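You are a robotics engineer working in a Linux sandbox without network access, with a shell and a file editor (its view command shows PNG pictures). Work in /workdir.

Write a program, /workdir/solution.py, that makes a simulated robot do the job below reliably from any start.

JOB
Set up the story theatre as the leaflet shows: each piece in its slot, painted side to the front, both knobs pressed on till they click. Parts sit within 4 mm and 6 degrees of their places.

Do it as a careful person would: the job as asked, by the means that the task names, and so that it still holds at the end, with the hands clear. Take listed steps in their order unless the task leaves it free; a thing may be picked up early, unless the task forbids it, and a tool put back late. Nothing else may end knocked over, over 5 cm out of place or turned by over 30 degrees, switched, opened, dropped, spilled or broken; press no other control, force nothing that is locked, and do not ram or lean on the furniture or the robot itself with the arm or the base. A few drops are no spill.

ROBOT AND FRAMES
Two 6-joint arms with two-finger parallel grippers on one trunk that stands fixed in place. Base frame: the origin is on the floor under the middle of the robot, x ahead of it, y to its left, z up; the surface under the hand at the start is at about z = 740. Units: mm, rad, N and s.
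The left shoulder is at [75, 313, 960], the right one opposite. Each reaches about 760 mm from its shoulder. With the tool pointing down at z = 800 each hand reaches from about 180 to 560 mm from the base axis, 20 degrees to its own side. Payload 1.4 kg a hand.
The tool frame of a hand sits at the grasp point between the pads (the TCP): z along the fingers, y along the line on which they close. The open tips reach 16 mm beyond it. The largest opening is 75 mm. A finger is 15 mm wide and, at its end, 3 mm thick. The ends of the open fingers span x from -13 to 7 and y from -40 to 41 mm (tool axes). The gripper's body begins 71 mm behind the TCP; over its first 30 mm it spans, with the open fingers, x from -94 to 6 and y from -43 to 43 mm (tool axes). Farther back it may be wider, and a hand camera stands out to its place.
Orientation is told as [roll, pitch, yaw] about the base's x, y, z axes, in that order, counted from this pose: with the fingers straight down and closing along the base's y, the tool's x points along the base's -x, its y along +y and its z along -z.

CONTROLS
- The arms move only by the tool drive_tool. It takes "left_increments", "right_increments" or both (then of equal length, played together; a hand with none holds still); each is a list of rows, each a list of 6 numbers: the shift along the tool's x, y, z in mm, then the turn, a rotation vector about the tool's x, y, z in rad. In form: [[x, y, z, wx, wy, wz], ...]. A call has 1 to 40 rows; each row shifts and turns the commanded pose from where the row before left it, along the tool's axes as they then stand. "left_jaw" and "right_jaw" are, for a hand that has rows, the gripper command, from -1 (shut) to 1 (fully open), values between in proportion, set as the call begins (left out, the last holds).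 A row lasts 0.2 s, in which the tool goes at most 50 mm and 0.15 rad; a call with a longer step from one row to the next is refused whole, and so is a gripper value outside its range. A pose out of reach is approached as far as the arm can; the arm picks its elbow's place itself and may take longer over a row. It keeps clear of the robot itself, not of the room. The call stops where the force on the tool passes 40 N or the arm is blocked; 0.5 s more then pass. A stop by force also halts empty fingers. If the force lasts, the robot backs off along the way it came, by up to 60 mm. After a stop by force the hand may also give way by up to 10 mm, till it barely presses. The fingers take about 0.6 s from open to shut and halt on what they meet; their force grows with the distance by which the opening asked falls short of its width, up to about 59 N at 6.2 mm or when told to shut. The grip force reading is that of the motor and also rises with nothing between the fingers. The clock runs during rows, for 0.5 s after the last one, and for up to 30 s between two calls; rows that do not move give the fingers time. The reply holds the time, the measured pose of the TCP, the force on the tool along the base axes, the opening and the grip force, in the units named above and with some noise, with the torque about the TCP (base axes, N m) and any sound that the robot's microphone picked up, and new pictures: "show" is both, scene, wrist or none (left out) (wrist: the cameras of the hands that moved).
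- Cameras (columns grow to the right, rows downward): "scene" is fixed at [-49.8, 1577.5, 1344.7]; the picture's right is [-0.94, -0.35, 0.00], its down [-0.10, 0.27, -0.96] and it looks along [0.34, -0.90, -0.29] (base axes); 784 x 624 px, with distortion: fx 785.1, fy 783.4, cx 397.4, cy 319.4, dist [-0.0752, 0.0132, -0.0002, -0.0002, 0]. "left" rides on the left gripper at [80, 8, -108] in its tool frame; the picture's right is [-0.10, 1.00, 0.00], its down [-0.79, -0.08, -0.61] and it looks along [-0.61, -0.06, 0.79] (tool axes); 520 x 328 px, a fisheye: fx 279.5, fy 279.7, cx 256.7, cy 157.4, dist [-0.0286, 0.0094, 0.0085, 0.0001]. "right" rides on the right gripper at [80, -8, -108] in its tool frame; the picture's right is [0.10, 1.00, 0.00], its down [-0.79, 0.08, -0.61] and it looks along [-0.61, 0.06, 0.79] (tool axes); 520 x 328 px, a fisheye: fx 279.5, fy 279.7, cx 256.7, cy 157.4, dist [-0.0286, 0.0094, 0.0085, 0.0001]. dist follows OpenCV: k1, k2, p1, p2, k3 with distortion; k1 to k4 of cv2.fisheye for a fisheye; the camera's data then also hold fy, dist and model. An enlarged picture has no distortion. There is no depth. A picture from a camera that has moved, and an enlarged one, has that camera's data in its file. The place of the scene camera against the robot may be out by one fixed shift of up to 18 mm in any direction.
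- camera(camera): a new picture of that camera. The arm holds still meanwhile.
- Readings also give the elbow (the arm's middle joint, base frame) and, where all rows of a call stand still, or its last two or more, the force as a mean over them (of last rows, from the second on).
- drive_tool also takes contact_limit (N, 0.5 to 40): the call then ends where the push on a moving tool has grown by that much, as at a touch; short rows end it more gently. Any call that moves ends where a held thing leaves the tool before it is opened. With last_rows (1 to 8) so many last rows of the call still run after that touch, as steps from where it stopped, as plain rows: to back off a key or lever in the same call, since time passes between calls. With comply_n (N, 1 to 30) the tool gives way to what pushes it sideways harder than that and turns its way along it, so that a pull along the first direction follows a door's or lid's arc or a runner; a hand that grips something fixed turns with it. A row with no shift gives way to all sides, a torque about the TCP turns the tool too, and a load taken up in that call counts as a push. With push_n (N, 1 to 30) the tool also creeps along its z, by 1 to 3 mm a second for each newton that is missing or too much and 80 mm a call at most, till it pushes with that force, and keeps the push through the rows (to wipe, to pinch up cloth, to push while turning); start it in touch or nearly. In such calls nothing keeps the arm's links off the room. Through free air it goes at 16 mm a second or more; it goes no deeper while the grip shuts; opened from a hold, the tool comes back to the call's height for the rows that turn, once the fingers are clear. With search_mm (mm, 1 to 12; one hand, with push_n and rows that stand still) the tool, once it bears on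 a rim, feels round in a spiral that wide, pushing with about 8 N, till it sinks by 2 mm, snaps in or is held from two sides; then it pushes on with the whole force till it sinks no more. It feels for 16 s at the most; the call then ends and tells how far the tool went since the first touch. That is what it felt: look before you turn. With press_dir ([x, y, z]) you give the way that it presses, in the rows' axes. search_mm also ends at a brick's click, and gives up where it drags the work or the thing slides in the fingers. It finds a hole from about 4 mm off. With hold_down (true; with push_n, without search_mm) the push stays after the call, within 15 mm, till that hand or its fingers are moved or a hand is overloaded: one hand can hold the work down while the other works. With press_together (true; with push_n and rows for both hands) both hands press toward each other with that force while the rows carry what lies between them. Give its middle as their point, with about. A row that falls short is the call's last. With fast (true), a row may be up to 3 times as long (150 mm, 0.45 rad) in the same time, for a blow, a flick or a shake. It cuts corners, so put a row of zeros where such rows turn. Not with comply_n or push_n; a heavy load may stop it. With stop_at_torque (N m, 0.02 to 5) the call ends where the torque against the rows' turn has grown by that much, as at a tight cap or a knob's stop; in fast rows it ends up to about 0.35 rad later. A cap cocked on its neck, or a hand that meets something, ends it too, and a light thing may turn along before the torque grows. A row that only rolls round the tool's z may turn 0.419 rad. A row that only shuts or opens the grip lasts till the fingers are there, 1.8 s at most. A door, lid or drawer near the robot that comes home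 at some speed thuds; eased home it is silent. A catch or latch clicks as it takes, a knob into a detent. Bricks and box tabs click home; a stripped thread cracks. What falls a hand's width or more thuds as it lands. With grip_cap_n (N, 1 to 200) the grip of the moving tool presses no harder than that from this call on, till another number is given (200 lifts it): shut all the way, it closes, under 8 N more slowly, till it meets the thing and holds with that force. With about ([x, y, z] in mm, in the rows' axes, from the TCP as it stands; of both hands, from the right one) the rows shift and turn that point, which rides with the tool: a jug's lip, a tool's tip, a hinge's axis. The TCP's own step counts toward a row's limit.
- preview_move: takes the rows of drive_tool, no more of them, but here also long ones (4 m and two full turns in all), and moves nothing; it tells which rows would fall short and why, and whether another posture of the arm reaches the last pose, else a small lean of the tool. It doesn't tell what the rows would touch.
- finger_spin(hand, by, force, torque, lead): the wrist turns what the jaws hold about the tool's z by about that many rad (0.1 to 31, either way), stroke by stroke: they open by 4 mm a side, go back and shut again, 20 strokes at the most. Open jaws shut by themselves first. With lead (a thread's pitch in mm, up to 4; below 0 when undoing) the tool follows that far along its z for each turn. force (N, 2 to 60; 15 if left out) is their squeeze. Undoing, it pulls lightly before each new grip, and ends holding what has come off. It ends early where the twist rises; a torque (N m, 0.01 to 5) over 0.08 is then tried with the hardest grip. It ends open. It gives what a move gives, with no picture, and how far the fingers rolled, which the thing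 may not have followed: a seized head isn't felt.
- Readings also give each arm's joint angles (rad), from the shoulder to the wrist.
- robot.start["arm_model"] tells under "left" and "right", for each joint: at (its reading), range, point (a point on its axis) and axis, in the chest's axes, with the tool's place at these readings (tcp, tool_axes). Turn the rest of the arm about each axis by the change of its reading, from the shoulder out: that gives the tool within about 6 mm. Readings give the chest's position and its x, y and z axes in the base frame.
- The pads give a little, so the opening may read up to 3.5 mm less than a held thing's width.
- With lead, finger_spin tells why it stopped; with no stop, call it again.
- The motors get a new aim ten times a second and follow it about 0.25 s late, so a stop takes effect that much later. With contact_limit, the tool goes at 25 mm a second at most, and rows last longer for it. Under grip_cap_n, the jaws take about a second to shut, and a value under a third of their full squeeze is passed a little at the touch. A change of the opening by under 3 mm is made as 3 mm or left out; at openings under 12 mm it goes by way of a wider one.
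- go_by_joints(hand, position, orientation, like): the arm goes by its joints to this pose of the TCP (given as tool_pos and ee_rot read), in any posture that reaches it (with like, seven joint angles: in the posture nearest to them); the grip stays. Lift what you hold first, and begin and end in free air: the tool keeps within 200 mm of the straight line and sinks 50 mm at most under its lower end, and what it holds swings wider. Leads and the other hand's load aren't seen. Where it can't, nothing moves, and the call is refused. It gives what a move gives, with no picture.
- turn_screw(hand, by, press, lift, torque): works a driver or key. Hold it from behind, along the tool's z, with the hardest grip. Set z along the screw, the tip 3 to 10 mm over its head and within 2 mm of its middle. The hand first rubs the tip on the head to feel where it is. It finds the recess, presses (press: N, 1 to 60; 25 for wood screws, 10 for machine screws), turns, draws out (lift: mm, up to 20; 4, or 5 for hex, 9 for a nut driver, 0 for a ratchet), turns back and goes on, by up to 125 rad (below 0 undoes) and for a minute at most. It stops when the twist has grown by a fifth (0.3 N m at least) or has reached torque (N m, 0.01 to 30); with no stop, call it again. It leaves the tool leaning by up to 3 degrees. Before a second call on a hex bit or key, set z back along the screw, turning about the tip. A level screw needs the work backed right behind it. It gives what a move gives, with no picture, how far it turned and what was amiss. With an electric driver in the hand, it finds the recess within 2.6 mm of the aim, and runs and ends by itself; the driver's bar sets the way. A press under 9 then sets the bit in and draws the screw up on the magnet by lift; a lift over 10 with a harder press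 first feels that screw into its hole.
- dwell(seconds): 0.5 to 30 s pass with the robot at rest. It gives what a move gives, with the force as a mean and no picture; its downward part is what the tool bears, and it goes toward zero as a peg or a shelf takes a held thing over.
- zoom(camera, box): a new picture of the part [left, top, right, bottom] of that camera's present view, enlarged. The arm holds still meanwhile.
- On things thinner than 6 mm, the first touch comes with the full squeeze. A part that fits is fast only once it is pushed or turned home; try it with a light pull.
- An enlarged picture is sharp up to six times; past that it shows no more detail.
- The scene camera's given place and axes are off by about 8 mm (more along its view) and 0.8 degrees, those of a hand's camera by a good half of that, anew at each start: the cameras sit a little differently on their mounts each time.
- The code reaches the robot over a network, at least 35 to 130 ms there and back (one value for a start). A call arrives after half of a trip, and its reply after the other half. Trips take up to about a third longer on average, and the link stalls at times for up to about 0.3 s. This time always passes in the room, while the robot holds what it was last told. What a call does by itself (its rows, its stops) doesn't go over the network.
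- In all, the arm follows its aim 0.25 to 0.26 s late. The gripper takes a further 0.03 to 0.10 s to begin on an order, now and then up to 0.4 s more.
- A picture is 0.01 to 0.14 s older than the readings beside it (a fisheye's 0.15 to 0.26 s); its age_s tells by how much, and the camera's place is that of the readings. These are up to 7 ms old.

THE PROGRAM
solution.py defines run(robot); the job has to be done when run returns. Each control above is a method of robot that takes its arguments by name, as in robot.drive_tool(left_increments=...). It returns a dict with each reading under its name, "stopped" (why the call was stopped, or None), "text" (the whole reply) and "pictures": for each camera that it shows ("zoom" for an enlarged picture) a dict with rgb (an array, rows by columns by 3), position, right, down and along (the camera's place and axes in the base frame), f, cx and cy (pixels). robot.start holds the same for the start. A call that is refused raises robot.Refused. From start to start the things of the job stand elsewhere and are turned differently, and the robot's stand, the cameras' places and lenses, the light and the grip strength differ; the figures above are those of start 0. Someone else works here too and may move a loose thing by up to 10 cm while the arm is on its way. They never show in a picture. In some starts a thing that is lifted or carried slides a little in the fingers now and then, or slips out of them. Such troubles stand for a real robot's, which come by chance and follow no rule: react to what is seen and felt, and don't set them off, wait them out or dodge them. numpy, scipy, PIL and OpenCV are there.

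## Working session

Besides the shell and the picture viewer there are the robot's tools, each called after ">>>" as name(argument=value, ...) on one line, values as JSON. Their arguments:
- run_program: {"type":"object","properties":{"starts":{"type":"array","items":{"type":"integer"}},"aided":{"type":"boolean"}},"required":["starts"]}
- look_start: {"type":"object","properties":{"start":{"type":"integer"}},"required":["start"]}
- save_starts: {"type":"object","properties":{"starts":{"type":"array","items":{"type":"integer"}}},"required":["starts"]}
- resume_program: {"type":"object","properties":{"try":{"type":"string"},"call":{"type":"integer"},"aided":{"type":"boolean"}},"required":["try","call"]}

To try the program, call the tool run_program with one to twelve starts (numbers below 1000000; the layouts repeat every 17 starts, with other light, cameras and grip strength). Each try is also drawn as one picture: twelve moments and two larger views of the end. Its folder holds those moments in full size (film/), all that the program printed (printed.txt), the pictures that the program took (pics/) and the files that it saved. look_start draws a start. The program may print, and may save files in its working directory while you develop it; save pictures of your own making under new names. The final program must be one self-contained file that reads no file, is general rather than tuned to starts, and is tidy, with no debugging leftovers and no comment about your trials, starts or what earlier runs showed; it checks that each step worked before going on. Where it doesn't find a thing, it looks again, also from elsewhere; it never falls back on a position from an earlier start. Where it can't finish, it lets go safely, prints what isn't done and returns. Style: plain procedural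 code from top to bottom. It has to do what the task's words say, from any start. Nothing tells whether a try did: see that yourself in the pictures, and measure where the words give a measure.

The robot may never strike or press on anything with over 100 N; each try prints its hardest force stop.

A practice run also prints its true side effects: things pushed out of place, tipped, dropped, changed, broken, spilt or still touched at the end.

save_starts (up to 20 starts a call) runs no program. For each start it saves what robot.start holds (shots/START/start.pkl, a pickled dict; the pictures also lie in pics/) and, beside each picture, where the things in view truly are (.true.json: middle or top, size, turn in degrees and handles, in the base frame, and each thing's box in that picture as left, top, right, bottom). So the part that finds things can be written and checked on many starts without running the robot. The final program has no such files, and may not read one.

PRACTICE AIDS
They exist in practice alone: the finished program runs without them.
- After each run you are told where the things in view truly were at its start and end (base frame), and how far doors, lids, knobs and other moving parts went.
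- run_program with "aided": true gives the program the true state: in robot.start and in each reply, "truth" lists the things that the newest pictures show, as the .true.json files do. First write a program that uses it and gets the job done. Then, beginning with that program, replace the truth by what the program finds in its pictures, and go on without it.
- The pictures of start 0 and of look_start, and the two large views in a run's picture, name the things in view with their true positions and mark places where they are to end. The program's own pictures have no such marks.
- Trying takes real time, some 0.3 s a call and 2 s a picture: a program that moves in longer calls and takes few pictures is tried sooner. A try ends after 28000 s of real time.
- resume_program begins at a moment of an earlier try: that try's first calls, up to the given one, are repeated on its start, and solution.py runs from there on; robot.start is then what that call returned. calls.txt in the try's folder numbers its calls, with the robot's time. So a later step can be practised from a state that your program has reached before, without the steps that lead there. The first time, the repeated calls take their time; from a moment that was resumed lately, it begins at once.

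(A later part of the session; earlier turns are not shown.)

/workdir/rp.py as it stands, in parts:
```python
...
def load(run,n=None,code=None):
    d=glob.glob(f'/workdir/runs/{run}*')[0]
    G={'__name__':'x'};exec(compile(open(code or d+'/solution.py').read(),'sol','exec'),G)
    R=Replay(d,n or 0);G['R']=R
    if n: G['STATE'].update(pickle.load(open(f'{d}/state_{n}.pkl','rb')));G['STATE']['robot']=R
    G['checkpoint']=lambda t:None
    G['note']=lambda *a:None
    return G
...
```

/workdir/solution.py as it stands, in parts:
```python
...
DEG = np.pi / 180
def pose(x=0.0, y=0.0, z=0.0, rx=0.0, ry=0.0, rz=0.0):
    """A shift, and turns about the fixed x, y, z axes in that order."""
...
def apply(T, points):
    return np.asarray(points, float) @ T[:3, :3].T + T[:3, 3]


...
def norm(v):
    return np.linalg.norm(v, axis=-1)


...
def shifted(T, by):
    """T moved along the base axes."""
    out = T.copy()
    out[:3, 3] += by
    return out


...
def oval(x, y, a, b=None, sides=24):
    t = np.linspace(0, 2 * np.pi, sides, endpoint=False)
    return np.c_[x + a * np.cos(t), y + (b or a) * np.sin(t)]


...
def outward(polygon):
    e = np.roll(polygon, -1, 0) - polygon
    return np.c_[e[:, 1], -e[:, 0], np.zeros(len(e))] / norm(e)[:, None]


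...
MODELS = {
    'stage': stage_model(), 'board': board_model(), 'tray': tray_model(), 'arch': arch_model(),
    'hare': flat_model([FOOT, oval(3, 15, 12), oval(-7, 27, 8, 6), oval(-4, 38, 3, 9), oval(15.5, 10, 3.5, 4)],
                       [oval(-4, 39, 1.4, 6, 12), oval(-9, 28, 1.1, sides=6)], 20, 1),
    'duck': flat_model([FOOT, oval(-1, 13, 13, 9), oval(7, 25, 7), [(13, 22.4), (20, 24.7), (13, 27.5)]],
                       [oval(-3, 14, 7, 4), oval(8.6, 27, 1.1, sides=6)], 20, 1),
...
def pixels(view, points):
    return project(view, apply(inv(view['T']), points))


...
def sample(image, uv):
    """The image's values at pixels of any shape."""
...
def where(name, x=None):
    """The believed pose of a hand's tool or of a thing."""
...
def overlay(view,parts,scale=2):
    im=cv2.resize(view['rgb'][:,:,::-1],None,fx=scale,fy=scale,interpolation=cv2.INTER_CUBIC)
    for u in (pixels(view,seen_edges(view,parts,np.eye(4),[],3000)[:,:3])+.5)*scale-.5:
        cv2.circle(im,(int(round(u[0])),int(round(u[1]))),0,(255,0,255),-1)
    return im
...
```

```bash
cd /workdir && cat src/i_drag.py src/j_steps.py devhead.py; cat ed.py lg.sh
```

```text
# ---------------------------------------------------------------- sliding the stage and the board

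# wood that can be pinched between a slot and another slot or the rim: x, y of its middle, its width, the slot's length
HANDLES = {'stage': [(x, 41, 29.6, 30) for x in (-68, -2, 66)] + [(x, 52.1, 51.8, 30) for x in (-68, -2, 66)] +
                    [(x, 71.1, 13.8, 50) for x in (-55, 0, 55)] + [(x, -49.1, 57.8, 20) for x in (-47, 0, 47)] +
                    [(x, -69.1, 17.8, 18) for x in (-96, 96)],
           'board': [(x, -134.6, 30.8, 20) for x in (-75, 0, 75)] + [(0, -80, 61.6, 20)]}
SWEEP = np.array([1, 1, 160])  # mm for x, y and yaw


def flat_pose(name, point):
    return pose(point[0], point[1], CARRIERS[name], rz=point[2])


def pinches(name):
    """Ways to pinch a carrier or a piece in it: worth, the tool in its frame, width, opening, the fingers' depth."""
    outline = np.concatenate([np.linspace(a, b, 50) for a, b in (
        ((7, 0, -4), (7, 0, 16)), ((7, 0, 16), (-7, 0, 16)), ((-7, 0, 16), (-25, 0, -4)))])
    for tilt, turn in itertools.product(range(-42, 13, 9), (0, np.pi)):
        R, worth = pose(ry=tilt * DEG, rz=turn) @ DOWN, -abs(tilt + 15) / 60
        along, _, height = apply(R, outline).T
        for x, y, width, length in HANDLES[name]:
            depths = [d for d in np.arange(4, 10) if np.ptp(along[height < height.min() + d]) < length - 3.5]
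            if depths:
                sunk = along[height < height.min() + depths[-1]]
                G = shifted(R, (x - (sunk.min() + sunk.max()) / 2, y, -height.min() - depths[-1]))
                yield worth + depths[-1] / 9 - math.hypot(x, y) / 200, G, width, width + 4.5, depths[-1]
        for piece in set(riders(name)) & {'hare', 'duck', 'gate'}:
            local = STATE['on'][piece][1]
            G = shifted(local @ R, (0, 0, 8 - height.min()))
            yield worth + 1 - norm(local[:2, 3]) / 200, G, 8, 8 + SPARE, MODELS[piece]['high'][2] - 8


def room_for(name, without=()):
    """A function that tells, for rows of (x, y, yaw), the carrier's room toward each neighbour and each limit."""
    half = MODELS[name]['high'][:2]
    others = [(apply(where(other), (MODELS[other]['high'] + MODELS[other]['low']) / 2)[:2], where(other)[:2, :2].T,
               (MODELS[other]['high'] - MODELS[other]['low'])[:2] / 2)
              for other in sorted(STATE['found']) + riders('table') if other != name and other not in without]
    farthest = max(where(name)[0, 3] + np.abs(where(name)[0, :2]) @ half + 25, 660)

    def room(points):
        c, s = np.cos(points[:, 2]), np.sin(points[:, 2])
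        axes = np.array([[c, s], [-s, c]]).transpose(2, 0, 1)
        reach = np.abs(axes[:, :, 0]) @ half
        gaps = [inside_table(points) - 40, farthest - points[:, 0] - reach, points[:, 0] - reach - 140]
        for middle, its_axes, its_half in others:
            way, shares = points[:, :2] - middle, np.abs(axes @ its_axes.T)
            gaps.append(np.c_[np.abs((axes @ way[:, :, None])[..., 0]) - half - shares @ its_half,
                              np.abs(way @ its_axes.T) - its_half - half @ shares].max(1))
        return np.array(gaps)
    return room


def slide_way(name, goal, without=()):
    """Close-set points (x, y, yaw) along which the carrier can slide to the goal, and the least room on the way."""
    start, room, options = STATE['x'][AT[name]] * SWEEP, room_for(name, without), []
    turn = wrap(goal[2] - start[2] / SWEEP[2])

    def strain(inner, end):
        way = np.r_[[start], inner.reshape(-1, 3), [end]]
        cramped = np.maximum(25 - room(np.r_[way, (way[1:] + way[:-1]) / 2] / SWEEP), 0)
        return np.r_[np.diff(way, axis=0).ravel(), cramped.ravel() ** 2 / 8]

    for by, ahead in itertools.product((turn, turn - 2 * np.pi * np.sign(turn))[:1 + (abs(turn) > 2)], (0, 120)):
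        end, shares = np.r_[goal[:2], start[2] + by * SWEEP[2]], np.linspace(0, 1, 16)[1:-1, None]
        guess = start + (end - start) * shares - np.sin(np.pi * shares) * (ahead, 0, 0)
        found = least_squares(strain, guess.ravel(), args=(end,), max_nfev=60)
        options.append((found.cost, np.r_[[start], found.x.reshape(-1, 3), [end]]))
    way = min(options, key=lambda option: option[0])[1]
    along = np.r_[0, np.cumsum(norm(np.diff(way, axis=0)))]
    way = np.array([np.interp(np.linspace(0, along[-1], int(along[-1] / 10) + 2), along, w) for w in way.T]).T / SWEEP
    return way, room(way).min()


def choose_pinch(name, way):
    """The hand and pinch that take the carrier farthest along the way, and how many of its points that is."""
    boxes, around, options = fixed_boxes(name), fixed_boxes(name, *riders(name)), []
    for (worth, G, width, opening, depth), hand in itertools.product(pinches(name), [h for h in SIDE if not riders(h)]):
        margin = posture(hand, shifted(where(name) @ G, (0, 0, depth + 18)))[1]
        if margin > 0.06:
            margins = itertools.takewhile(lambda m: m > 0.08, (posture(hand, flat_pose(name, p) @ G)[1] for p in way))
            count = len(list(margins))
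            options.append((count + 3 * worth + 4 * min(margin, 0.3), count, hand, G, width, opening, depth))
    for _, count, hand, G, width, opening, depth in sorted(options, key=lambda option: -option[0]):
        points = [arm_points(hand, posture(hand, flat_pose(name, p) @ G)[0], opening) for p in way[:count:2]]
        if count > 1 and clearance(points[0], boxes) > 3 and min(clearance(p, around) for p in points) > 3:
            return hand, G, width, opening, depth, count
    raise Trouble(f'no hand can pinch the {name}')


def pinch_and_slide(name, way):
    hand, G, width, opening, depth, count = choose_pinch(name, way)
    note('pinch', hand, dg(untwist(G @ DOWN)), width, depth, count, len(way))

    def above(height):
        return shifted(where(name) @ G, (0, 0, depth + height))

    make_room(hand, [flat_pose(name, point) @ G for point in way[:count]] + [above(20)])
    travel(hand, above(18), 6, opening)
    for height in (5, 2.5):
        if not sight(look(hand), name):
            raise Trouble(f'the {name} is not where it had been', name)
        slide(hand, above(height), 5)
    settle(hand, above(2.5), 1.2, 3)
    note('over', de(above(2.5), where(hand)))
    slide(hand, above(-depth), 3, contact_limit=8)
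    disturb(name, 1)
    sight(look(hand), name)
    off = where(hand)[2, 3] - above(-depth)[2, 3]
    note('in', de(above(-depth), where(hand)), STATE['reply']['stopped'])
    if depth - off > 2.5:
        set_jaw(hand, 0)
        note('pinched', read_gap(hand))
        if abs(read_gap(hand) - width + 1) < 3:
            G = inv(where(name)) @ where(hand)
            poses = [shifted(flat_pose(name, point) @ G, (0, 0, 1)) for point in way[1:count]]
            reply = drive(hand, [to_read(hand, T) for T in poses])
            if not reply['stopped'] and gap_between(where(hand), poses[-1])[0] < 30:
                settle(hand, poses[-1], 6, 1)
            T = where(hand) @ inv(G)
            note('slid', de(flat_pose(name, way[count - 1]), T), forces(hand), reply['stopped'])
            STATE['x'][AT[name]] = *T[:2, 3], yaw_of(T)
            disturb(name, 4)
        set_jaw(hand, opening)
    slide(hand, shifted(where(hand), (0, 0, depth + 20)), 4)
    view = look(hand)
    if not sight(view, name):
        seek_carrier(name)
    for other in sorted(STATE['found'] - {name}):
        disturb(other, 2)
        sight(view, other)
    note('now', STATE['x'][AT[name]] * (1, 1, 57.3), way[-1] * (1, 1, 57.3))


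def distance_from(name, goal):
    away = STATE['x'][AT[name]] - goal
    return norm(np.r_[away[:2], wrap(away[2])] * SWEEP)


def slide_carrier(name, goal, within=14):
    for _ in range(8):
        if distance_from(name, goal) < within:
            return
        way, room = slide_way(name, goal)
        note('way', name, len(way), room)
        if room < -15:
            raise Trouble(f'the {name} has no room to slide')
        pinch_and_slide(name, way)
    raise Trouble(f'the {name} does not slide to its place')


def free_place(name, wish, give, spare, without=()):
    """The place (x, y, yaw) with room round it that is nearest to the wish; give tells how little each number matters."""
    room = room_for(name, without)

    def strain(point):
        return np.r_[(point - wish) / give, np.maximum(spare - room(point[None])[:, 0], 0) / 8]

    return least_squares(strain, np.array(wish, float), x_scale=give).x


def working_place(name):
    """Where the stage or the board is handiest: facing the robot, near the table's edge."""
    y, behind, nearest, yaw = {'stage': (0, 88, 330, -90), 'board': (310, 62, 372, -85)}[name]
    wish = max(STATE['edge'][0] + STATE['edge'][1] * y + behind, nearest), y, yaw * DEG
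    return free_place(name, wish, (8, 120, 4 * DEG), 22, ['arch'])


def clear_arch_away():
    """Move the arch to the tray."""
    if not move_to_spot('arch', free_spots('arch', ['tray'])):
        take_as_it_lies('arch')
        empty_hands()
        seek_part('arch')


def bring_stage():
    """Turn the stage to face the robot and draw it near; the board and the arch give way if they must."""
    STATE.setdefault('board was', STATE['x'][AT['board']].copy())
    empty_hands()
    seek_part('arch')
    for _ in range(2):
        if slide_way('stage', working_place('stage'), ['arch'])[1] < 12:
            slide_carrier('board', STATE['x'][AT['board']] + (0, 40, 0), 20)
    goal = STATE['stage place'] = working_place('stage')
    note('working place', goal * (1, 1, 57.3))
    if slide_way('stage', goal)[1] < min(slide_way('stage', goal, ['arch'])[1], 15) - 3:
        clear_arch_away()
    slide_carrier('stage', goal)


def keep_stage_in_place():
    """Slide the stage back if it has crept far, or so near the table's edge that a push on a pillar would tip it."""
    sockets = np.array([(where('stage') @ seat_of(pillar))[:2, 3] for pillar in PILLARS])
    if inside_table(sockets).min() < 12 or distance_from('stage', STATE['stage place']) > 35:
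        slide_carrier('stage', STATE['stage place'])


def put_board_back():
    if 'board was' in STATE:
        slide_carrier('board', free_place('board', STATE['board was'], (10, 10, 8 * DEG), 12), 20)


# ---------------------------------------------------------------- the steps

LEAFLET = (tuple(SLOTS), PILLARS, ('arch',), KNOBS)  # each group needs those before it to be in place


def fetch(name):
    """Take a part: by a grasp that also seats it, or else so that the other hand can take it over."""
    grasps = seating_grasps(name)
    grasp = choose_grasp(name, where(name), grasps)
    if STATE['on'][name][0] == 'board' and name not in STATE['fallen'] and not (grasp and grasp['first'] > 0.22):
        slide_carrier('board', working_place('board'))
        grasp = choose_grasp(name, where(name), grasps)
    if name in KNOBS and not grasp:
        move_to_spot(name, (T for T in free_spots(name, ['tray', 'table']) if choose_grasp(name, T, grasps)))
        grasp = choose_grasp(name, where(name), grasps)
    if not grasp or name in PILLARS and grasp['last'] < 0.25:
        take_as_it_lies(name, grasps, grasp)
    else:
        take(name, grasp)


def handiest_goal(name):
    """Of the held part's look-alike turns in its place, the one that the hand reaches best; None if it reaches none."""
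    hand, G, turns, boxes = holder(name), inv(STATE['on'][name][1]), GRIPS[name][3], fixed_boxes(name)
    if abs(STATE['width'][hand] - GRIPS[name][2]) > 4 or G[2, 2] > -0.5:
        return None
    goals = [where('stage') @ seat_of(name) @ pose(rz=2 * np.pi * i / turns) for i in range(turns)]
    options = [(seating_worth(hand, name, T, G, boxes) - 0.01 * gap_between(T, where(name))[1], T) for T in goals]
    worth, goal = max(options, key=lambda option: option[0])
    return goal if worth > -0.5 else None


def carry(name):
    """Bring the held part over its place, with the other hand's camera on it."""
    goal = goal_of(name) if engaged(name) else handiest_goal(name)
    if goal is None:
        hand_over(name)
        goal = handiest_goal(name)
    if goal is None:
        raise Trouble(f'the {name} cannot be brought to its place')
    hand, above = holder(name), shifted(goal, (0, 0, DEPTHS[name] + 35))
    if not engaged(name):
        make_room(hand, [tool_for(name, goal), tool_for(name, above)])
        travel(hand, tool_for(name, above), 6)
    tilts = corners_to_lead(hand, name, goal, inv(STATE['on'][name][1]))[:2] if name in TABS else []
    watch(hand, name, [goal, above] + [leaning(name, goal, corner, lean, dip * share, -8, -8)
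                                       for _, corner, lean, dip in tilts for share in (0, 1)])
    planned = tool_for(name, goal)
    measure(hand, name)
    distance, angle = gap_between(planned, tool_for(name, goal))
    if distance > 10 or angle > 8 * DEG:
        raise Trouble(f'the {name} has slid in the fingers')


def check_seat(hand, name):
    """See that a part which has been let go sits in its place."""
    views = stage_views(hand, name)
    if not sight_thing(views, name, slack(1.5, 1.5, 2, 1, 1, 1), 0.45):
        lose(name)
        raise Trouble(f'the {name} is not seen in its place', *([] if views else ['stage']))
    note('placed', name, dg(misfit(name)), end_heights(name))
    if not seated(name):
        raise Trouble(f'the {name} does not sit in its place')


def install(name):
    """Take a part, carry it to the stage, fit it and let go."""
    seek_part(name)
    if holder(name) or not seated(name):
        if not holder(name):
            fetch(name)
        checkpoint('taken ' + name)
        carry(name)
        checkpoint('above ' + name)
        hand = holder(name)
        fit_part(hand, name)
        let_go(hand, name, 'stage')
        if name not in STATE['clicked']:
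            check_seat(hand, name)
    put(name, 'stage', goal_of(name))
    STATE['fallen'].discard(name)
    checkpoint('done ' + name)


def recover(lost):
    """After trouble: lift a held part off the rim of its place, and seek the carriers that were lost from sight."""
    for hand in SIDE:
        for name in riders(hand):
            off = misfit(name)
            if not engaged(name) and norm(off[:2]) < 40 and off[2] < DEPTHS[name] + 25:
                slide(hand, shifted(where(hand), (0, 0, DEPTHS[name] + 35 - off[2])), 4)
    for name in lost:
        disturb(name, 5)
        seek_carrier(name)


def attempt(step, *arguments):
    """Do a step, and try it again after trouble; gives the last trouble if it never works."""
    lost = ()
    for STATE['troubles'] in range(8):
        try:
            recover(lost)
            step(*arguments)
            return None
        except Trouble as trouble:
            problem, *lost = trouble.args
        except STATE['robot'].Refused as refusal:
            problem = str(refusal)
        note('TROUBLE', problem)
    return problem


def install_all(parts, left):
    """Install parts in their order, striking each off the list; one that fails is tried again after the next."""
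    problems, due = {}, list(parts)
    for _ in range(len(parts) + 10):
        if not due:
            break
        name = due.pop(0)
        attempt(keep_stage_in_place)
        problems[name] = attempt(install, name)
        if problems[name]:
            attempt(empty_hands)
        else:
            left.remove(name)
            due = [other for other in parts if other in left]
    return '; '.join(filter(None, problems.values()))


def main(robot):
    start_belief(robot)
    left = [name for parts in LEAFLET for name in parts]
    problem = attempt(survey) or attempt(bring_stage)
    for parts in LEAFLET:
        problem = problem or install_all(parts, left)
        if parts is LEAFLET[0]:
            attempt(put_board_back)
    attempt(empty_hands)
    for hand in SIDE:
        attempt(park, hand)
    print(f'Not in place: {", ".join(left)} ({problem}).' if left else 'The theatre is set up.')


import glob, pickle, time, copy, traceback
np.set_printoptions(precision=2,suppress=True,linewidth=200)
import io
LOG=io.StringIO();np.set_printoptions(legacy='1.25');FAKE=[0];REC=[];SAVE=[0]
def dg(v): return np.r_[v[:3],np.degrees(v[3:])]
def de(A,B): return dg(untwist(inv(A)@B))
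def overlay(view,parts,scale=2):
    im=cv2.resize(view['rgb'][:,:,::-1],None,fx=scale,fy=scale,interpolation=cv2.INTER_CUBIC)
    for u in (pixels(view,seen_edges(view,parts,np.eye(4),[],3000)[:,:3])+.5)*scale-.5:
        cv2.circle(im,(int(round(u[0])),int(round(u[1]))),0,(255,0,255),-1)
    return im
def note(*a):
    print(f'[{len(REC)}]',*[np.round(x,2) if isinstance(x,float) else (x['hand'][0]+('z' if 'model' not in x else '')) if isinstance(x,dict) and 'hand' in x else x for x in a],file=LOG)
class Recorder:
    def __init__(s,r): s.r=r;s.start=r.start;s.Refused=r.Refused
    def __getattr__(s,n):
        def f(**k):
            r=getattr(s.r,n)(**k)
            for l in r.get('text','').split('\n'):
                if l and not l.startswith(('left_','right_','chest','time','left joints','right joints')) and n not in('camera','zoom'): note('   TEXT',l[:260])
            REC.append((n,k,{a:(b if a!='pictures' else {c:{x:y for x,y in p.items() if x!='rgb'} for c,p in b.items()}) for a,b in r.items()}))
            return r
        return f
def dev_run(robot,body):
    t=time.time()
    try: body(Recorder(robot))
    except Exception: note(traceback.format_exc());print(traceback.format_exc()[-300:])
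    open('log.txt','w').write(LOG.getvalue())
    print('calls',len(REC),'sim',STATE['reply']['time'],'real',round(time.time()-t),'cpu',round(time.process_time()))
    if not FAKE[0]: pickle.dump((robot.start,REC),open('rec.pkl','wb'))
def checkpoint(tag):
    note('checkpoint',tag)
    if not FAKE[0]: pickle.dump({k:v for k,v in STATE.items() if k not in('robot',)},open(f'state_{len(REC)}.pkl','wb'))
def forces(h,r=None):
    r=r or STATE['reply'];return np.array(r.get(h+'_mean force',r[h+'_ft_force']))
def resume(robot,d,n):
    STATE.update(pickle.load(open(glob.glob(f'/workdir/runs/{d}*/state_{n}.pkl')[0],'rb')));STATE['robot']=robot
    if 'left_tool_pos' in robot.start: STATE['reply']=robot.start
    call('dwell',seconds=.5)
def sub(f,a,b,n=1):
    f=f if '/' in f or f.endswith('.py') else __import__('glob').glob(f'src/{f}_*.py')[0]
    s=open(f).read(); assert s.count(a)>=1,(f,a); assert n==0 or s.count(a)==n,(f,a,s.count(a)); open(f,'w').write(s.replace(a,b))
# usage: sh lg.sh run-dir [pattern]
grep -v "stops so far\|sight\|thing\|loose\|find\|fingers\|checkpoint\|at grasp\|lifted\| key\|opened\|grasp .*\[0, 0" runs/$1/log.txt | cut -c1-${2:-150}
```

```bash
cd /workdir && cat rp.py dev.py | head -120; cat > t23.py <<'E'
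import pickle,cv2,numpy as np
from solution import *
d=pickle.load(open('runs/025_start53/knobs.pkl','rb'))
ims=[]
for v,T in d:
    print(v['rgb'].shape,v['f'],norm(v['T'][:3,3]-T[:3,3]), np.degrees(np.arcsin((v['T'][2,3]-T[2,3]-11)/norm(v['T'][:3,3]-T[:3,3]))))
    im=overlay(v,[(MODELS['left knob'],T)],1)
    c=pixels(v,apply(T,(0,0,11))).astype(int); r=int(v['f']*20/norm(v['T'][:3,3]-T[:3,3]))
    im=cv2.copyMakeBorder(im,300,300,300,300,0)[c[1]-r+300:c[1]+r+300,c[0]-r+300:c[0]+r+300]
    ims.append(cv2.resize(im,(300,300)))
ims.append(ims[0]*0)
cv2.imwrite('v/a.png',np.vstack([np.hstack(ims[:4]),np.hstack(ims[4:8])]))
E
python3 t23.py
```

```text
"""replay helpers: G=load(run, n) gives the run's own code with the state at checkpoint n"""
import dev,pickle,numpy as np,cv2,glob,sys
from dev import Replay,tile
def load(run,n=None,code=None):
    d=glob.glob(f'/workdir/runs/{run}*')[0]
    G={'__name__':'x'};exec(compile(open(code or d+'/solution.py').read(),'sol','exec'),G)
    R=Replay(d,n or 0);G['R']=R
    if n: G['STATE'].update(pickle.load(open(f'{d}/state_{n}.pkl','rb')));G['STATE']['robot']=R
    G['checkpoint']=lambda t:None
    G['note']=lambda *a:None
    return G
def over(G,view,names,scale=2,cols=((255,0,255),(0,255,0),(0,0,255),(255,255,0))):
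    im=cv2.resize(view['rgb'][:,:,::-1],None,fx=scale,fy=scale,interpolation=cv2.INTER_CUBIC)
    for n,c in zip(names,cols):
        rows=G['seen_edges'](view,[(G['MODELS'][n],G['where'](n))],np.eye(4),G['things']([n]),1500)
        for u in (G['pixels'](view,rows[:,:3])+.5)*scale-.5: cv2.circle(im,(int(round(u[0])),int(round(u[1]))),0,c,-1)
    return im
def crop(G,view,im,pt,scale,half):
    u,v=np.int32(G['pixels'](view,np.array(pt))*scale);im=np.pad(im,((half,half),(half,half),(0,0)))
    return im[v:v+2*half,u:u+2*half]
import glob,pickle,json,time
for _f in sorted(glob.glob('/workdir/src/*.py')): exec(compile(open(_f).read(),_f,'exec'))
np.set_printoptions(precision=2,suppress=True,linewidth=200)
def note(*a): print(a[0],*[np.round(x,2) if isinstance(x,float) else x for x in a[2:]])
def draw(view,parts,scene=(),scale=2,img=None,col=(255,0,255),most=3000):
    im=cv2.resize(view['rgb'][:,:,::-1],None,fx=scale,fy=scale,interpolation=cv2.INTER_CUBIC) if img is None else img
    rows=seen_edges(view,parts,np.eye(4),scene,most)
    for u in (pixels(view,rows[:,:3])+.5)*scale-.5:
        cv2.circle(im,(int(round(u[0])),int(round(u[1]))),0 if scale<2 else 1,col,-1)
    return im
def tile(ims,n,w=None):
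    if w: ims=[cv2.resize(i,(w,int(i.shape[0]*w/i.shape[1])),interpolation=cv2.INTER_AREA) for i in ims]
    H=max(i.shape[0] for i in ims);W=max(i.shape[1] for i in ims)
    ims=[np.pad(i,((0,H-i.shape[0]),(0,W-i.shape[1]),(0,0))) for i in ims]
    ims+=[np.zeros_like(ims[0])]*(-len(ims)%n)
    return np.vstack([np.hstack(ims[i:i+n]) for i in range(0,len(ims),n)])
def dg(v): return np.r_[v[:3],np.degrees(v[3:])]
def loadpic(path):
    p=json.load(open(path[:-4]+'.json'));p['rgb']=cv2.imread(path)[:,:,::-1].copy();return make_view(p)
class Replay:
    """Gives the recorded replies of a run, in order."""
    class Refused(Exception): pass
    def __init__(s,d,at=0):
        s.start,s.rec=pickle.load(open(d+'/rec.pkl','rb'));s.i=at;s.d=d
        fs=[f for f in sorted(glob.glob(d+'/pics/*.png'),key=lambda f:int(f.split('/')[-1].split('_')[0])) if not f.split('/')[-1].startswith('000_')]
        s.file={};k=len(fs)-sum(len(r[2].get('pictures',{})) for r in s.rec)
        for i,r in enumerate(s.rec):
            for c in r[2].get('pictures',{}): s.file[i,c]=fs[k];k+=1
    def get(s,i):
        r=dict(s.rec[i][2]);r['pictures']={c:dict(p,rgb=cv2.imread(s.file[i,c])[:,:,::-1].copy()) for c,p in r.get('pictures',{}).items()};return r
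    def __getattr__(s,n):
        def f(**k):
            assert s.rec[s.i][0]==n,(s.i,n,s.rec[s.i][0]);s.i+=1;return s.get(s.i-1)
        return f
def load_state(d,n):
    STATE.clear();STATE.update(pickle.load(open(f'{d}/state_{n}.pkl','rb')));STATE['robot']=Replay(d,n)
def pic(d,*calls,w=None,n=3,out='v/a.png'):
    R=Replay(d);cv2.imwrite(out,tile([p['rgb'][:,:,::-1] for i in calls for p in R.get(i-1)['pictures'].values()],n,w))
(520, 520, 3) 1162.7 149.4109907237316 38.478839359054675Traceback (most recent call last):
  File "/workdir/t23.py", line 7, in <module>
    im=overlay(v,[(MODELS['left knob'],T)],1)
  File "/workdir/solution.py", line 2250, in overlay
    for u in (pixels(view,seen_edges(view,parts,np.eye(4),[],3000)[:,:3])+.5)*scale-.5:
                          ~~~~~~~~~~^^^^^^^^^^^^^^^^^^^^^^^^^^^^^^
  File "/workdir/solution.py", line 402, in seen_edges
    covers = placed(parts, T) + list(scene) + placed(view['robot'], view['T'])
                                                     ~~~~^^^^^^^^^
KeyError: 'robot'
```

View /workdir/v/a.png

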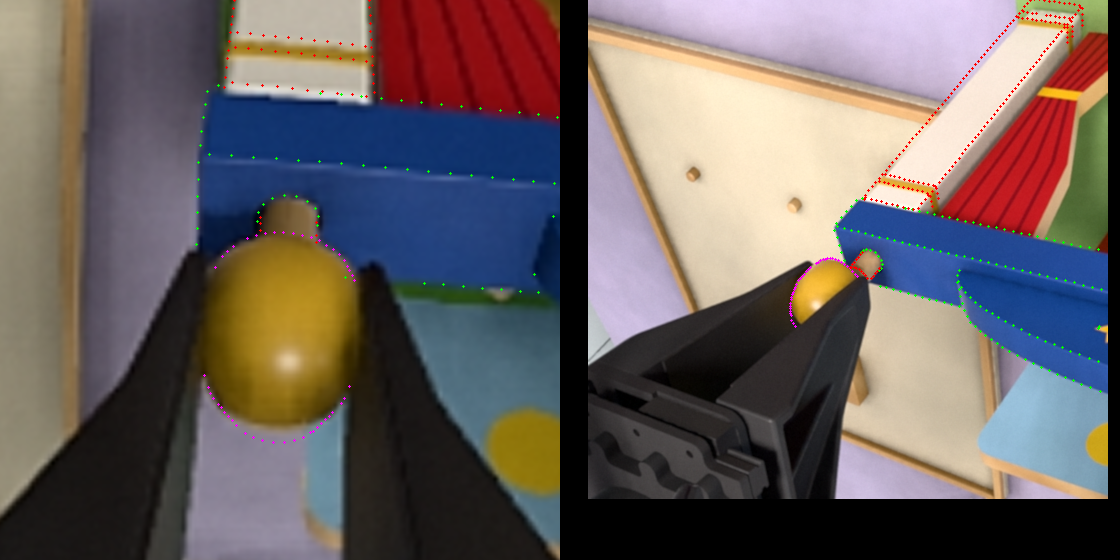

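```bash
cd /workdir && sed -i "s/^for v,T in d:/for v,T in d:\n    v['robot']=[]/" t23.py && python3 t23.py
```

```text
(520, 520, 3) 1162.7 149.4109907237316 38.478839359054675
(520, 520, 3) 1035.3 228.80103583519002 51.55385199437572
(520, 520, 3) 1035.3 228.96125393952948 51.549411026067894
(520, 520, 3) 1035.3 228.96970062733368 51.54979594454838
(520, 520, 3) 1136.4 260.549070526131 43.50541890540063
(520, 520, 3) 1053.1 200.92351692681893 47.428254927009355
(520, 520, 3) 1053.1 200.9931611830726 47.429411715402956
```

View /workdir/v/a.png

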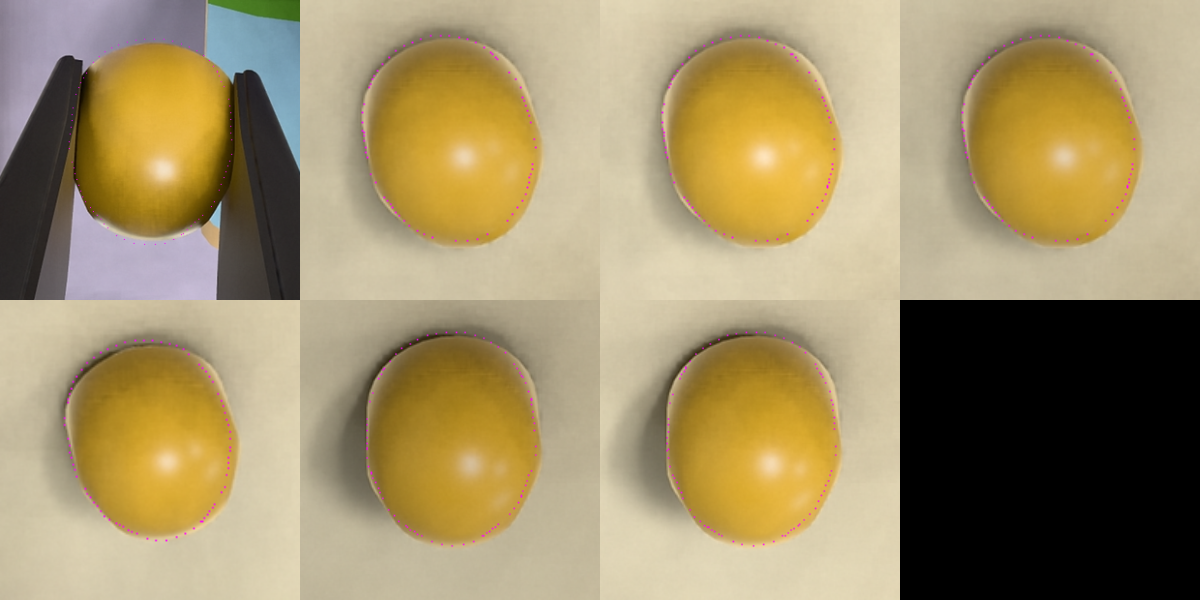

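```bash
cd /workdir && python3 - <<'E'
import json,glob
f=sorted(glob.glob('shots/*/pics/*scene*.true.json')+glob.glob('shots/*/*scene*.true.json'))[0]
t=json.load(open(f))
for o in (t if isinstance(t,list) else t.get('things',t)):
    if 'knob' in str(o) or 'pillar' in str(o) or 'arch' in str(o): print(o)
E
cat > t23.py <<'E'
import pickle,cv2,numpy as np
from solution import *
d=pickle.load(open('runs/025_start53/knobs.pkl','rb'))
ims=[]
for v,T in [d[i] for i in (0,1,4,5)]:
    im=v['rgb'][:,:,::-1]
    c=pixels(v,apply(T,(0,0,11))).astype(int); r=int(v['f']*15/norm(v['T'][:3,3]-T[:3,3]))
    im=cv2.copyMakeBorder(im,300,300,300,300,0)[c[1]-r+300:c[1]+r+300,c[0]-r+300:c[0]+r+300]
    ims.append(cv2.resize(im,(450,450),interpolation=cv2.INTER_CUBIC))
cv2.imwrite('v/a.png',np.vstack([np.hstack(ims[:2]),np.hstack(ims[2:4])]))
E
python3 t23.py
```

```text
{'name': 'stage arch', 'centre': [389.0, -20.0, 760.0], 'size': [270.0, 22.0, 40.0], 'yaw': -118.0, 'tilt': 0, 'foot_top_z': [740.0, 780.0], 'box': [419, 337, 510, 374]}
{'name': 'stage pillar', 'centre': [594.0, -327.0, 829.0], 'size': [22.0, 22.0, 162.0], 'yaw': -93.0, 'tilt': 0, 'foot_top_z': [748.0, 910.0], 'box': [419, 279, 430, 307]}
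{'name': 'stage pillar', 'centre': [590.0, -407.0, 829.0], 'size': [22.0, 22.0, 162.0], 'yaw': -93.0, 'tilt': 0, 'foot_top_z': [748.0, 910.0], 'box': [430, 281, 437, 288]}
{'name': 'round knob', 'centre': [467.0, -246.0, 757.0], 'size': [21.0, 20.0, 22.0], 'yaw': 58.0, 'tilt': 0, 'foot_top_z': [746.0, 768.0]}
{'name': 'round knob', 'centre': [450.0, -399.0, 757.0], 'size': [21.0, 20.0, 22.0], 'yaw': -93.0, 'tilt': 0, 'foot_top_z': [746.0, 768.0]}
```

View /workdir/v/a.png

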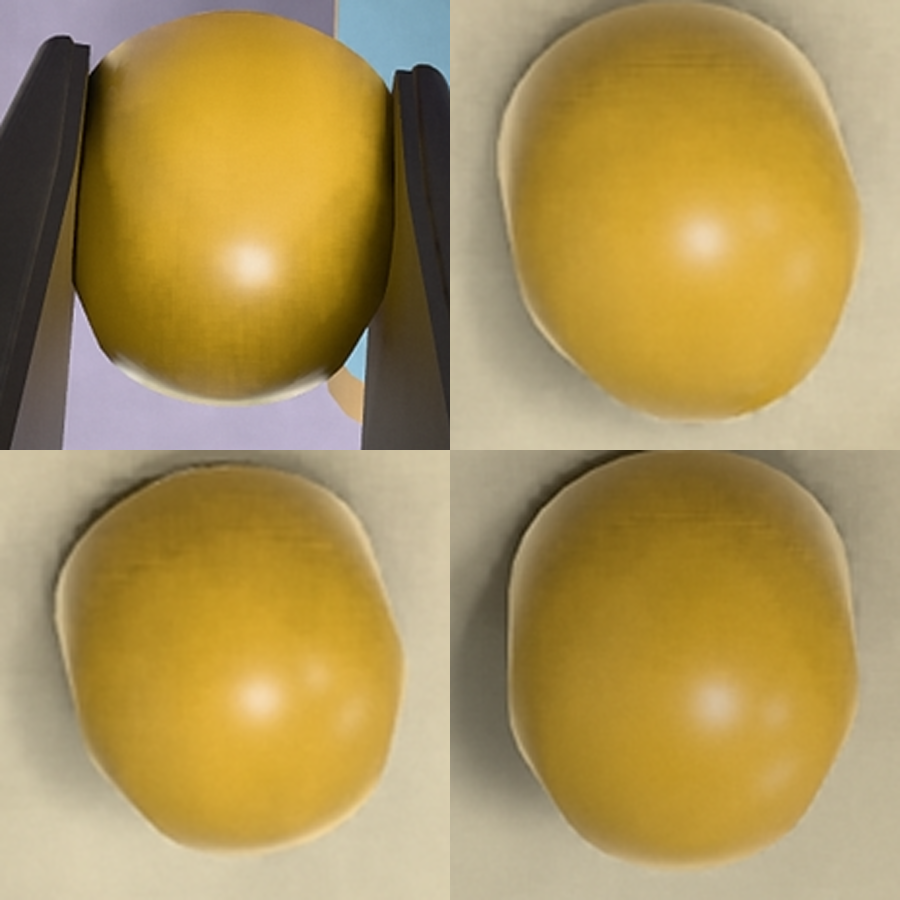

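```bash
cd /workdir && cat > t24.py <<'E'
import pickle,cv2,numpy as np
from solution import *
d=pickle.load(open('runs/025_start53/knobs.pkl','rb'))
d=[d[i] for i in (0,1,4,5)]
ang=np.linspace(0,2*np.pi,120,endpoint=False);dirs=np.c_[np.cos(ang),np.sin(ang)]
def sil(v,T,prof):
    pts=np.concatenate([np.c_[oval(0,0,max(r,.01),sides=48),np.full(48,z)] for r,z in prof])
    uv=pixels(v,apply(T,pts));h=cv2.convexHull(np.float32(uv),returnPoints=False)[:,0];return uv[h]
def radial(poly,c):
    n=outward(poly)[:,:2]
    if ((poly-c)*n).sum(1).mean()<0:n=-n
    dd=((poly-c)*n).sum(1);den=dirs@n.T
    return np.where(den>1e-6,dd/np.maximum(den,1e-6),1e9).min(1)
def prof(p): return [(p[0],0),(p[1],p[2]),(p[1],p[3]),(p[4],p[5]),(p[6],22)]
p0=np.array([9,10.4,2.5,13,7,19.5,1.0])
x=np.r_[p0,np.zeros(5*len(d))]
cs=[pixels(v,apply(T,(0,0,11))) for v,T in d]
def Ts(x,i):
    v,T=d[i];o=x[7+5*i:12+5*i]
    return shifted(T@pose(z=11)@pose(rx=o[3]*DEG,ry=o[4]*DEG)@pose(z=-11),v['T'][:3,:3]@o[:3])
for reach in (8,5,3,2,2):
    obs=[]
    for i,(v,T) in enumerate(d):
        r=radial(sil(v,Ts(x,i),prof(x)),cs[i]);off=np.arange(-reach-1,reach+1.01,.25)
        im=cv2.GaussianBlur(np.float32(v['rgb']),(0,0),.6)
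        s=sample(im,cs[i]+dirs[:,None]*(r[:,None]+off)[...,None]);g=norm(s[:,8:]-s[:,:-8]);k=g.argmax(1)
        w=np.clip(g.max(1)/30,0,1)
        if i==0: w*=np.abs(dirs[:,1])>.55
        obs.append((r+off[4:-4][k],w))
    def res(x):
        out=[(radial(sil(v,Ts(x,i),prof(x)),cs[i])-obs[i][0])*obs[i][1] for i,(v,T) in enumerate(d)]
        o=x[7:].reshape(-1,5)
        return np.r_[np.concatenate(out),o[:,2]/.5,(o[1:,3:]/.1).ravel(),o[0,3:]/1,(x[:7]-p0)/3]
    x=least_squares(res,x,loss='soft_l1',f_scale=.7,diff_step=None).x
    print(x[:7],x[7:].reshape(-1,5)[:,:3].ravel(),np.median(np.abs(res(x))))
ims=[]
for i,(v,T) in enumerate(d):
    im=cv2.resize(v['rgb'][:,:,::-1],None,fx=3,fy=3,interpolation=cv2.INTER_CUBIC)
    for u in cs[i]+dirs*radial(sil(v,Ts(x,i),prof(x)),cs[i])[:,None]: cv2.circle(im,tuple(np.int32((u+.5)*3)),1,(255,0,255),-1)
    c=np.int32(cs[i]*3); r=int(3*v['f']*16/norm(v['T'][:3,3]-T[:3,3]))
    ims.append(cv2.resize(cv2.copyMakeBorder(im,300,300,300,300,0)[c[1]-r+300:c[1]+r+300,c[0]-r+300:c[0]+r+300],(400,400),interpolation=cv2.INTER_AREA))
cv2.imwrite('v/a.png',np.vstack([np.hstack(ims[:2]),np.hstack(ims[2:4])]))
E
python3 t24.py
```

```text
[ 8.78 10.38  1.94 12.13  8.47 17.61  1.  ] [ 0.33  0.43 -0.3   0.48  0.3   0.48  0.63  0.27  0.07  0.22  0.54 -0.3 ] 0.4238095845554568
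[ 9.2  10.38  1.51 11.74  8.47 17.21  1.  ] [ 0.31  0.76 -0.36  0.53  0.55  0.52  0.71  0.57  0.1   0.23  0.85 -0.4 ] 0.4525079291653
[ 8.7  10.38  2.08 12.18  8.47 17.66  1.  ] [ 0.35  0.37 -0.46  0.45  0.24  0.67  0.63  0.23  0.11  0.21  0.53 -0.46] 0.42125330435077046
[ 8.9  10.41  1.91 11.85  8.48 17.45  1.  ] [ 0.34  0.53 -0.54  0.5   0.37  0.6   0.66  0.39  0.14  0.22  0.68 -0.5 ] 0.38312165233417517
[ 8.73 10.4   2.08 12.02  8.5  17.58  1.  ] [ 0.34  0.39 -0.53  0.47  0.26  0.65  0.63  0.27  0.12  0.21  0.55 -0.46] 0.447629784524338
```

View /workdir/v/a.png

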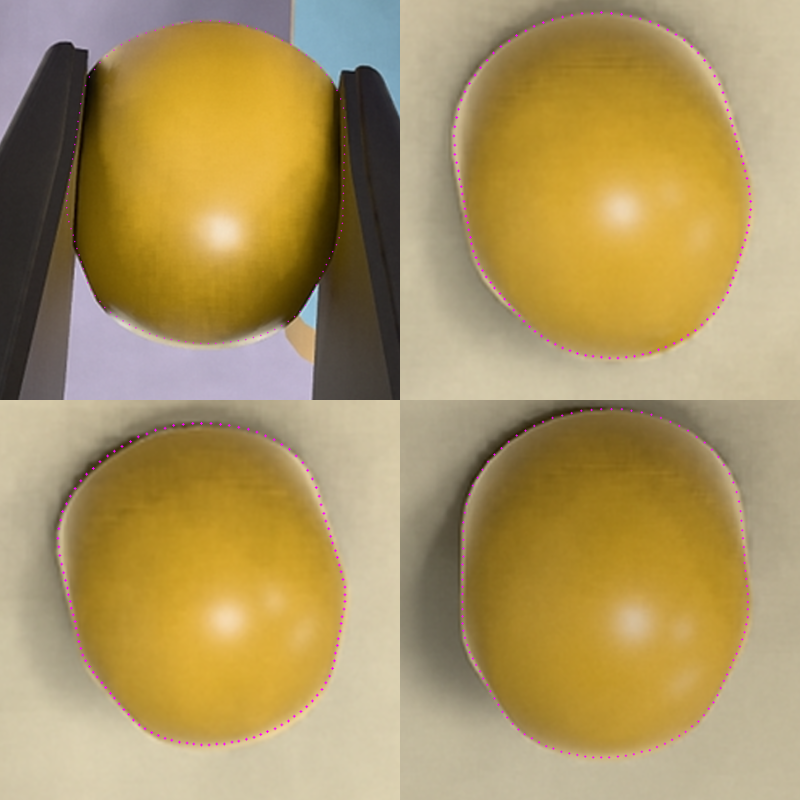

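```bash
cd /workdir && ls -d runs/02[3-9]*; for d in runs/024*; do sed -n '/^def resume/,$p' $d/solution.py | tail -n +5; grep -v "sight\|thing\|TEXT" $d/log.txt | tail -60 | cut -c1-150; done
```

```text
runs/023_start53
runs/024_start53
runs/025_start53


def body(robot):
    resume(robot,'022_start53',659)
    hand,name='right','right knob'
    def frame():
        goal=goal_of(name);X=tool_for(name,goal)[:3,0]
        way=math.atan2(*(goal[:3,:3].T@X)[1::-1])
        return goal,way
    def tool(off,e,tilt,height):
        goal,way=frame()
        return tool_for(name,goal@pose(rz=way)@pose(off[0]+e,off[1],DEPTHS[name]+height,ry=tilt*DEG)@pose(rz=-way))
    def rel():
        goal,way=frame();return dg(untwist(inv(goal@pose(rz=way))@where(name)@pose(rz=way)))[[0,1,2,4]]
    def truth():
        try:
            T=[t for r in REC[-2:] for t in r[2].get('truth',[])]
            goal,way=frame();R=(goal@pose(rz=way))[:3,:3]
            k=min((t for t in T if 'knob' in t['name']),key=lambda t:-t['centre'][2]);a=[t for t in T if 'arch' in t['name']][0]
            c,s=math.cos(a['yaw']*DEG),math.sin(a['yaw']*DEG)
            h=min((np.array(a['centre'])+e*122*np.array([c,s,0]) for e in(1,-1)),key=lambda p:norm(p-k['centre']))
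            return R.T@(k['centre']-h-(0,0,7))
        except Exception as e: return repr(e)
    rng=np.random.default_rng(1)
    for s,off in [(s,o) for s in(-1,1) for o in((0,0),(2,0),(-2.5,0),(0,2),(0,-2),(-4,0),(-1,3),(-1,-3))]+[(0,rng.normal(0,1,2)) for _ in range(5)]:
        slide(hand,shifted(where(hand),(0,0,16-misfit(name)[2])),3)
        slide(hand,tool(off,3.5*s,20*s,6),4)
        measure(hand,name)
        note('EXP',s,off,'believed',rel(),'true',truth())
        slide(hand,tool(off,3.5*s,20*s,3.5),2)
        settle(hand,tool(off,3.5*s,20*s,3),0.8,2)
        look(hand);note('  start',rel(),'true',truth())
        for _ in range(4):
            h=misfit(name)[2];press(hand,1.5,rest=7)
            if h-.5<misfit(name)[2]<DEPTHS[name]+3: break
        look(hand);note('  down',rel(),'true',truth(),forces(hand))
        if s:
            a,b=np.array((3.5*s,20*s)),np.array((1.5*s,0))
            press(hand,2,[inv(tool(off,*a,0))@tool(off,*(a+(b-a)*i/12),0) for i in range(1,13)],4)
            look(hand);note('  straight',rel(),'true',truth(),forces(hand))
        disturb('stage',1)
        if 'snap' in STATE['heard']: return


def run(robot):
    dev_run(robot, body)
[105] measured right knob [ 7.64 -3.34 15.26 17.23  8.67  0.47] 
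[105] EXP 1 (0, 0) believed [ 6.71  4.94 15.26 19.26] true [14.4   6.14 14.  ]
[109]   start [ 2.98  0.59 12.77 20.27] true [10.39  1.15 11.  ]
[113]   down [ 1.77 -1.88  7.82 20.58] true [11.51  1.27  6.  ] [0.43 0.17 4.16]
[115]   straight [-0.42 -4.59 10.67  0.7 ] true [8.51 1.28 8.  ] [-2.96 -2.16  5.56]
[119] measured right knob [ 7.37 -8.4  13.88 16.39  8.64  1.09] 
[119] EXP 1 (2, 0) believed [10.96  2.18 13.88 18.51] true [19.52  3.24 12.  ]
[123]   start [ 4.6  -0.13 12.31 20.3 ] true [14.51  0.25 11.  ]
[127]   down [ 0.83 -2.19  6.82 21.25] true [13.51  1.26  6.  ] [-0.77 -0.66  4.27]
[129]   straight [-0.69 -4.1  10.39  1.01] true [11.63 -0.57  8.  ] [-3.62 -3.12  5.62]
[133] measured right knob [ 8.26 -6.41 12.59 16.49  8.49  0.42] 
[133] EXP 1 (-2.5, 0) believed [ 9.68  3.96 12.59 18.52] true [17.73  5.14 10.  ]
[136]   start [ 0.86 -0.25 11.86 20.03] true [10.64  0.27 10.  ]
[139]   down [-2.35 -1.31  7.61 20.87] true [ 8.62 -0.69  6.  ] [-0.83 -0.1   4.09]
[141]   straight [-6.87 -4.13 10.34  1.79] true [ 5.73 -1.44  8.  ] [-3.68 -3.02  5.04]
[145] measured right knob [ 4.85  1.41 12.41 16.13  9.03  1.64] 
[145] EXP 1 (0, 2) believed [ 1.2   4.91 12.41 18.49] true [ 9.53  4.25 12.  ]
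[149]   start [ 2.55  1.65 13.17 20.41] true [12.52  1.23 12.  ]
[153]   down [ 1.69  0.08  7.14 20.6 ] true [12.52  1.23  6.  ] [0.17 0.13 4.64]
[155]   straight [-1.23 -4.08  9.45  0.79] true [7.52 1.26 8.  ] [-3.67 -2.99  5.23]
[159] measured right knob [ 4.48 -6.6  13.82 16.61  8.72  1.19] 
[159] EXP 1 (0, -2) believed [ 7.96  0.58 13.82 18.74] true [17.52  1.2  12.  ]
[162]   start [ 3.27 -2.24 12.21 20.19] true [13.5  -1.78 11.  ]
[165]   down [ 0.48 -3.07  7.48 21.01] true [11.5  -1.77  6.  ] [0.68 0.65 4.22]
[167]   straight [-2.78 -5.06  9.88  1.38] true [ 7.62 -1.58  8.  ] [-3.94 -2.83  4.86]
[171] measured right knob [ 3.62 -1.63 13.39 16.71  8.68  1.22] 
[171] EXP 1 (-4, 0) believed [ 3.22  2.32 13.39 18.81] true [11.53  3.25 12.  ]
[174]   start [-0.17 -0.04 12.41 20.07] true [ 9.51  0.25 11.  ]
[177]   down [-3.13 -1.18  7.81 20.9 ] true [7.51 0.26 6.  ] [ 0.01 -0.09  4.05]
[179]   straight [-7.43 -3.   10.46  1.74] true [ 3.63 -0.55  9.  ] [-3.5  -3.23  5.23]
[183] measured right knob [ 6.66 -2.67 13.38 16.43  9.12  1.15] 
[183] EXP 1 (-1, 3) believed [ 5.64  4.44 13.38 18.79] true [13.53  5.24 11.  ]
[187]   start [ 2.89  3.77 11.7  20.27] true [11.53  5.24  9.  ]
[190]   down [-0.16  0.72  8.77 21.09] true [9.53 5.25 6.  ] [0.07 0.55 3.99]
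[192]   straight [-1.69 -1.57 11.07  0.91] true [5.53 4.27 8.  ] [-3.69 -2.72  5.59]
[196] measured right knob [ 1.69 -5.8  14.11 16.52  8.79  1.09] 
[196] EXP 1 (-1, -3) believed [ 5.87 -1.44 14.11 18.7 ] true [13.51  0.22 12.  ]
[198]   start [ 2.85 -3.34 11.81 19.96] true [11.5  -1.77 10.  ]
[201]   down [-0.45 -3.8   8.32 21.01] true [ 9.5  -1.76  7.  ] [ 0.17 -0.22  4.  ]
[203]   straight [-2.73 -6.44 10.98  1.61] true [ 7.62 -2.58  8.  ] [-3.73 -3.18  5.19]
[207] measured right knob [ 1.23 -2.06 12.64 -0.13 -0.44  0.03] 
[207] EXP 0 [0.35 0.82] believed [ 2.4   0.03 12.64 -0.33] true [ 7.51  0.26 11.  ]
[211]   start [ 0.8   0.91 12.02 -0.06] true [ 6.52  1.27 11.  ]
[215]   down [-1.17 -0.34  9.48  0.34] true [4.52 1.28 9.  ] [-1.73 -1.28  4.45]
[219] measured right knob [-0.19  0.36 16.69  0.22  0.29  0.1 ] 
[219] EXP 0 [ 0.33 -1.3 ] believed [-0.41  0.01 16.69  0.34] true [ 4.52  1.27 15.  ]
[223]   start [ 0.77 -1.08 10.77 -0.15] true [5.51 0.26 9.  ]
[225]   down [ 0.37 -0.88 10.57 -0.04] true [5.51 0.26 9.  ] [4.03 3.26 4.03]
[229] measured right knob [-1.33 -1.11 16.69  0.19  0.52 -0.3 ] 
[229] EXP 0 [0.91 0.45] believed [ 0.29 -1.71 16.69  0.43] true [ 5.51 -0.74 15.  ]
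[233]   start [ 0.77  0.39 11.45 -0.22] true [ 6.51  0.26 10.  ]
[236]   down [-0.48 -0.83 10.11  0.06] true [4.51 0.27 9.  ] [1.28 2.27 4.11]
[240] measured right knob [ 0.12 -0.1  15.01 -0.08  0.14  0.1 ] 
[240] EXP 0 [-0.54  0.58] believed [ 0.15  0.05 15.01 -0.  ] true [ 5.51  0.26 14.  ]
[244]   start [ 0.03 -0.12 10.83 -0.23] true [ 4.51  0.27 10.  ]
[249]   down [-1.4  -1.55  2.46  0.12] true [-0.62 -0.83  2.  ] [0.23 0.07 4.39]
[253] measured right knob [-0.49  1.03 15.98  0.14  0.36  0.04] 
[253] EXP 0 [0.36 0.29] believed [-1.13  0.09 15.98  0.3 ] true [ 3.52  1.27 14.  ]
[257]   start [ 1.05  1.62 11.57 -0.38] true [ 6.53  3.25 10.  ]
[260]   down [ 2.32  1.42 10.11 -0.37] true [6.53 3.25 9.  ] [3.53 2.01 4.26]
```

```bash
cd /workdir && ls runs/024_start53 | head; ls runs/024_start53/pics | wc -l; cat t22.py | head -40
```

```text
calls.txt
film
film.png
log.txt
pics
printed.txt
rec.pkl
solution.py
202
from rp import *
G=load('024_start53');g=type('G',(),{'__getattr__':lambda s,k:G[k]})()
R=G['R'];ims=[];cnt=[0]
def over2(view,names,scale):
    im=cv2.resize(view['rgb'][:,:,::-1],None,fx=scale,fy=scale,interpolation=cv2.INTER_CUBIC)
    for n,c in zip(names,((255,0,255),(0,255,0),(0,0,255))):
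        rows=g.seen_edges(view,[(g.MODELS[n],g.where(n))],np.eye(4),g.things([n]),1500)
        for u in (g.pixels(view,rows[:,:3])+.5)*scale-.5: cv2.circle(im,(int(round(u[0])),int(round(u[1]))),1,c,-1)
    return im
_m=G['sight_held']
def sight_held(views,name):
    _m(views,name);cnt[0]+=1
    if cnt[0]==18:
        for v,sc in zip(views,(4,1)):
            ims.append(crop(G,v,over2(v,[name,'arch','right pillar'],sc),g.where(name)[:3,3],sc,280))
            d=g.where(name)[:3,3]-v['T'][:3,3];print(v['rgb'].shape,v['f'],d,np.degrees(np.arctan2(-d[2],np.hypot(*d[:2]))))
        print(R.i,g.where(name)[:3,3],g.goal_of(name)[:3,3],g.where('arch')[:3,3],g.yaw_of(g.where('arch'))/g.DEG,g.dg(g.untwist(G['STATE']['on']['arch'][1])),g.dg(g.untwist(G['STATE']['on'][name][1]@g.DOWN)))
        print([(t['name'],t['centre'],t['yaw'],t['tilt']) for t in R.rec[R.i-1][2]['truth'] if t['name'][-4:] in('knob','arch')])
        raise Exception('enough')
G['sight_held']=sight_held
try: g.body(R)
except Exception as e: print(e)
cv2.imwrite('v/a.png',tile(ims,2,560))
```

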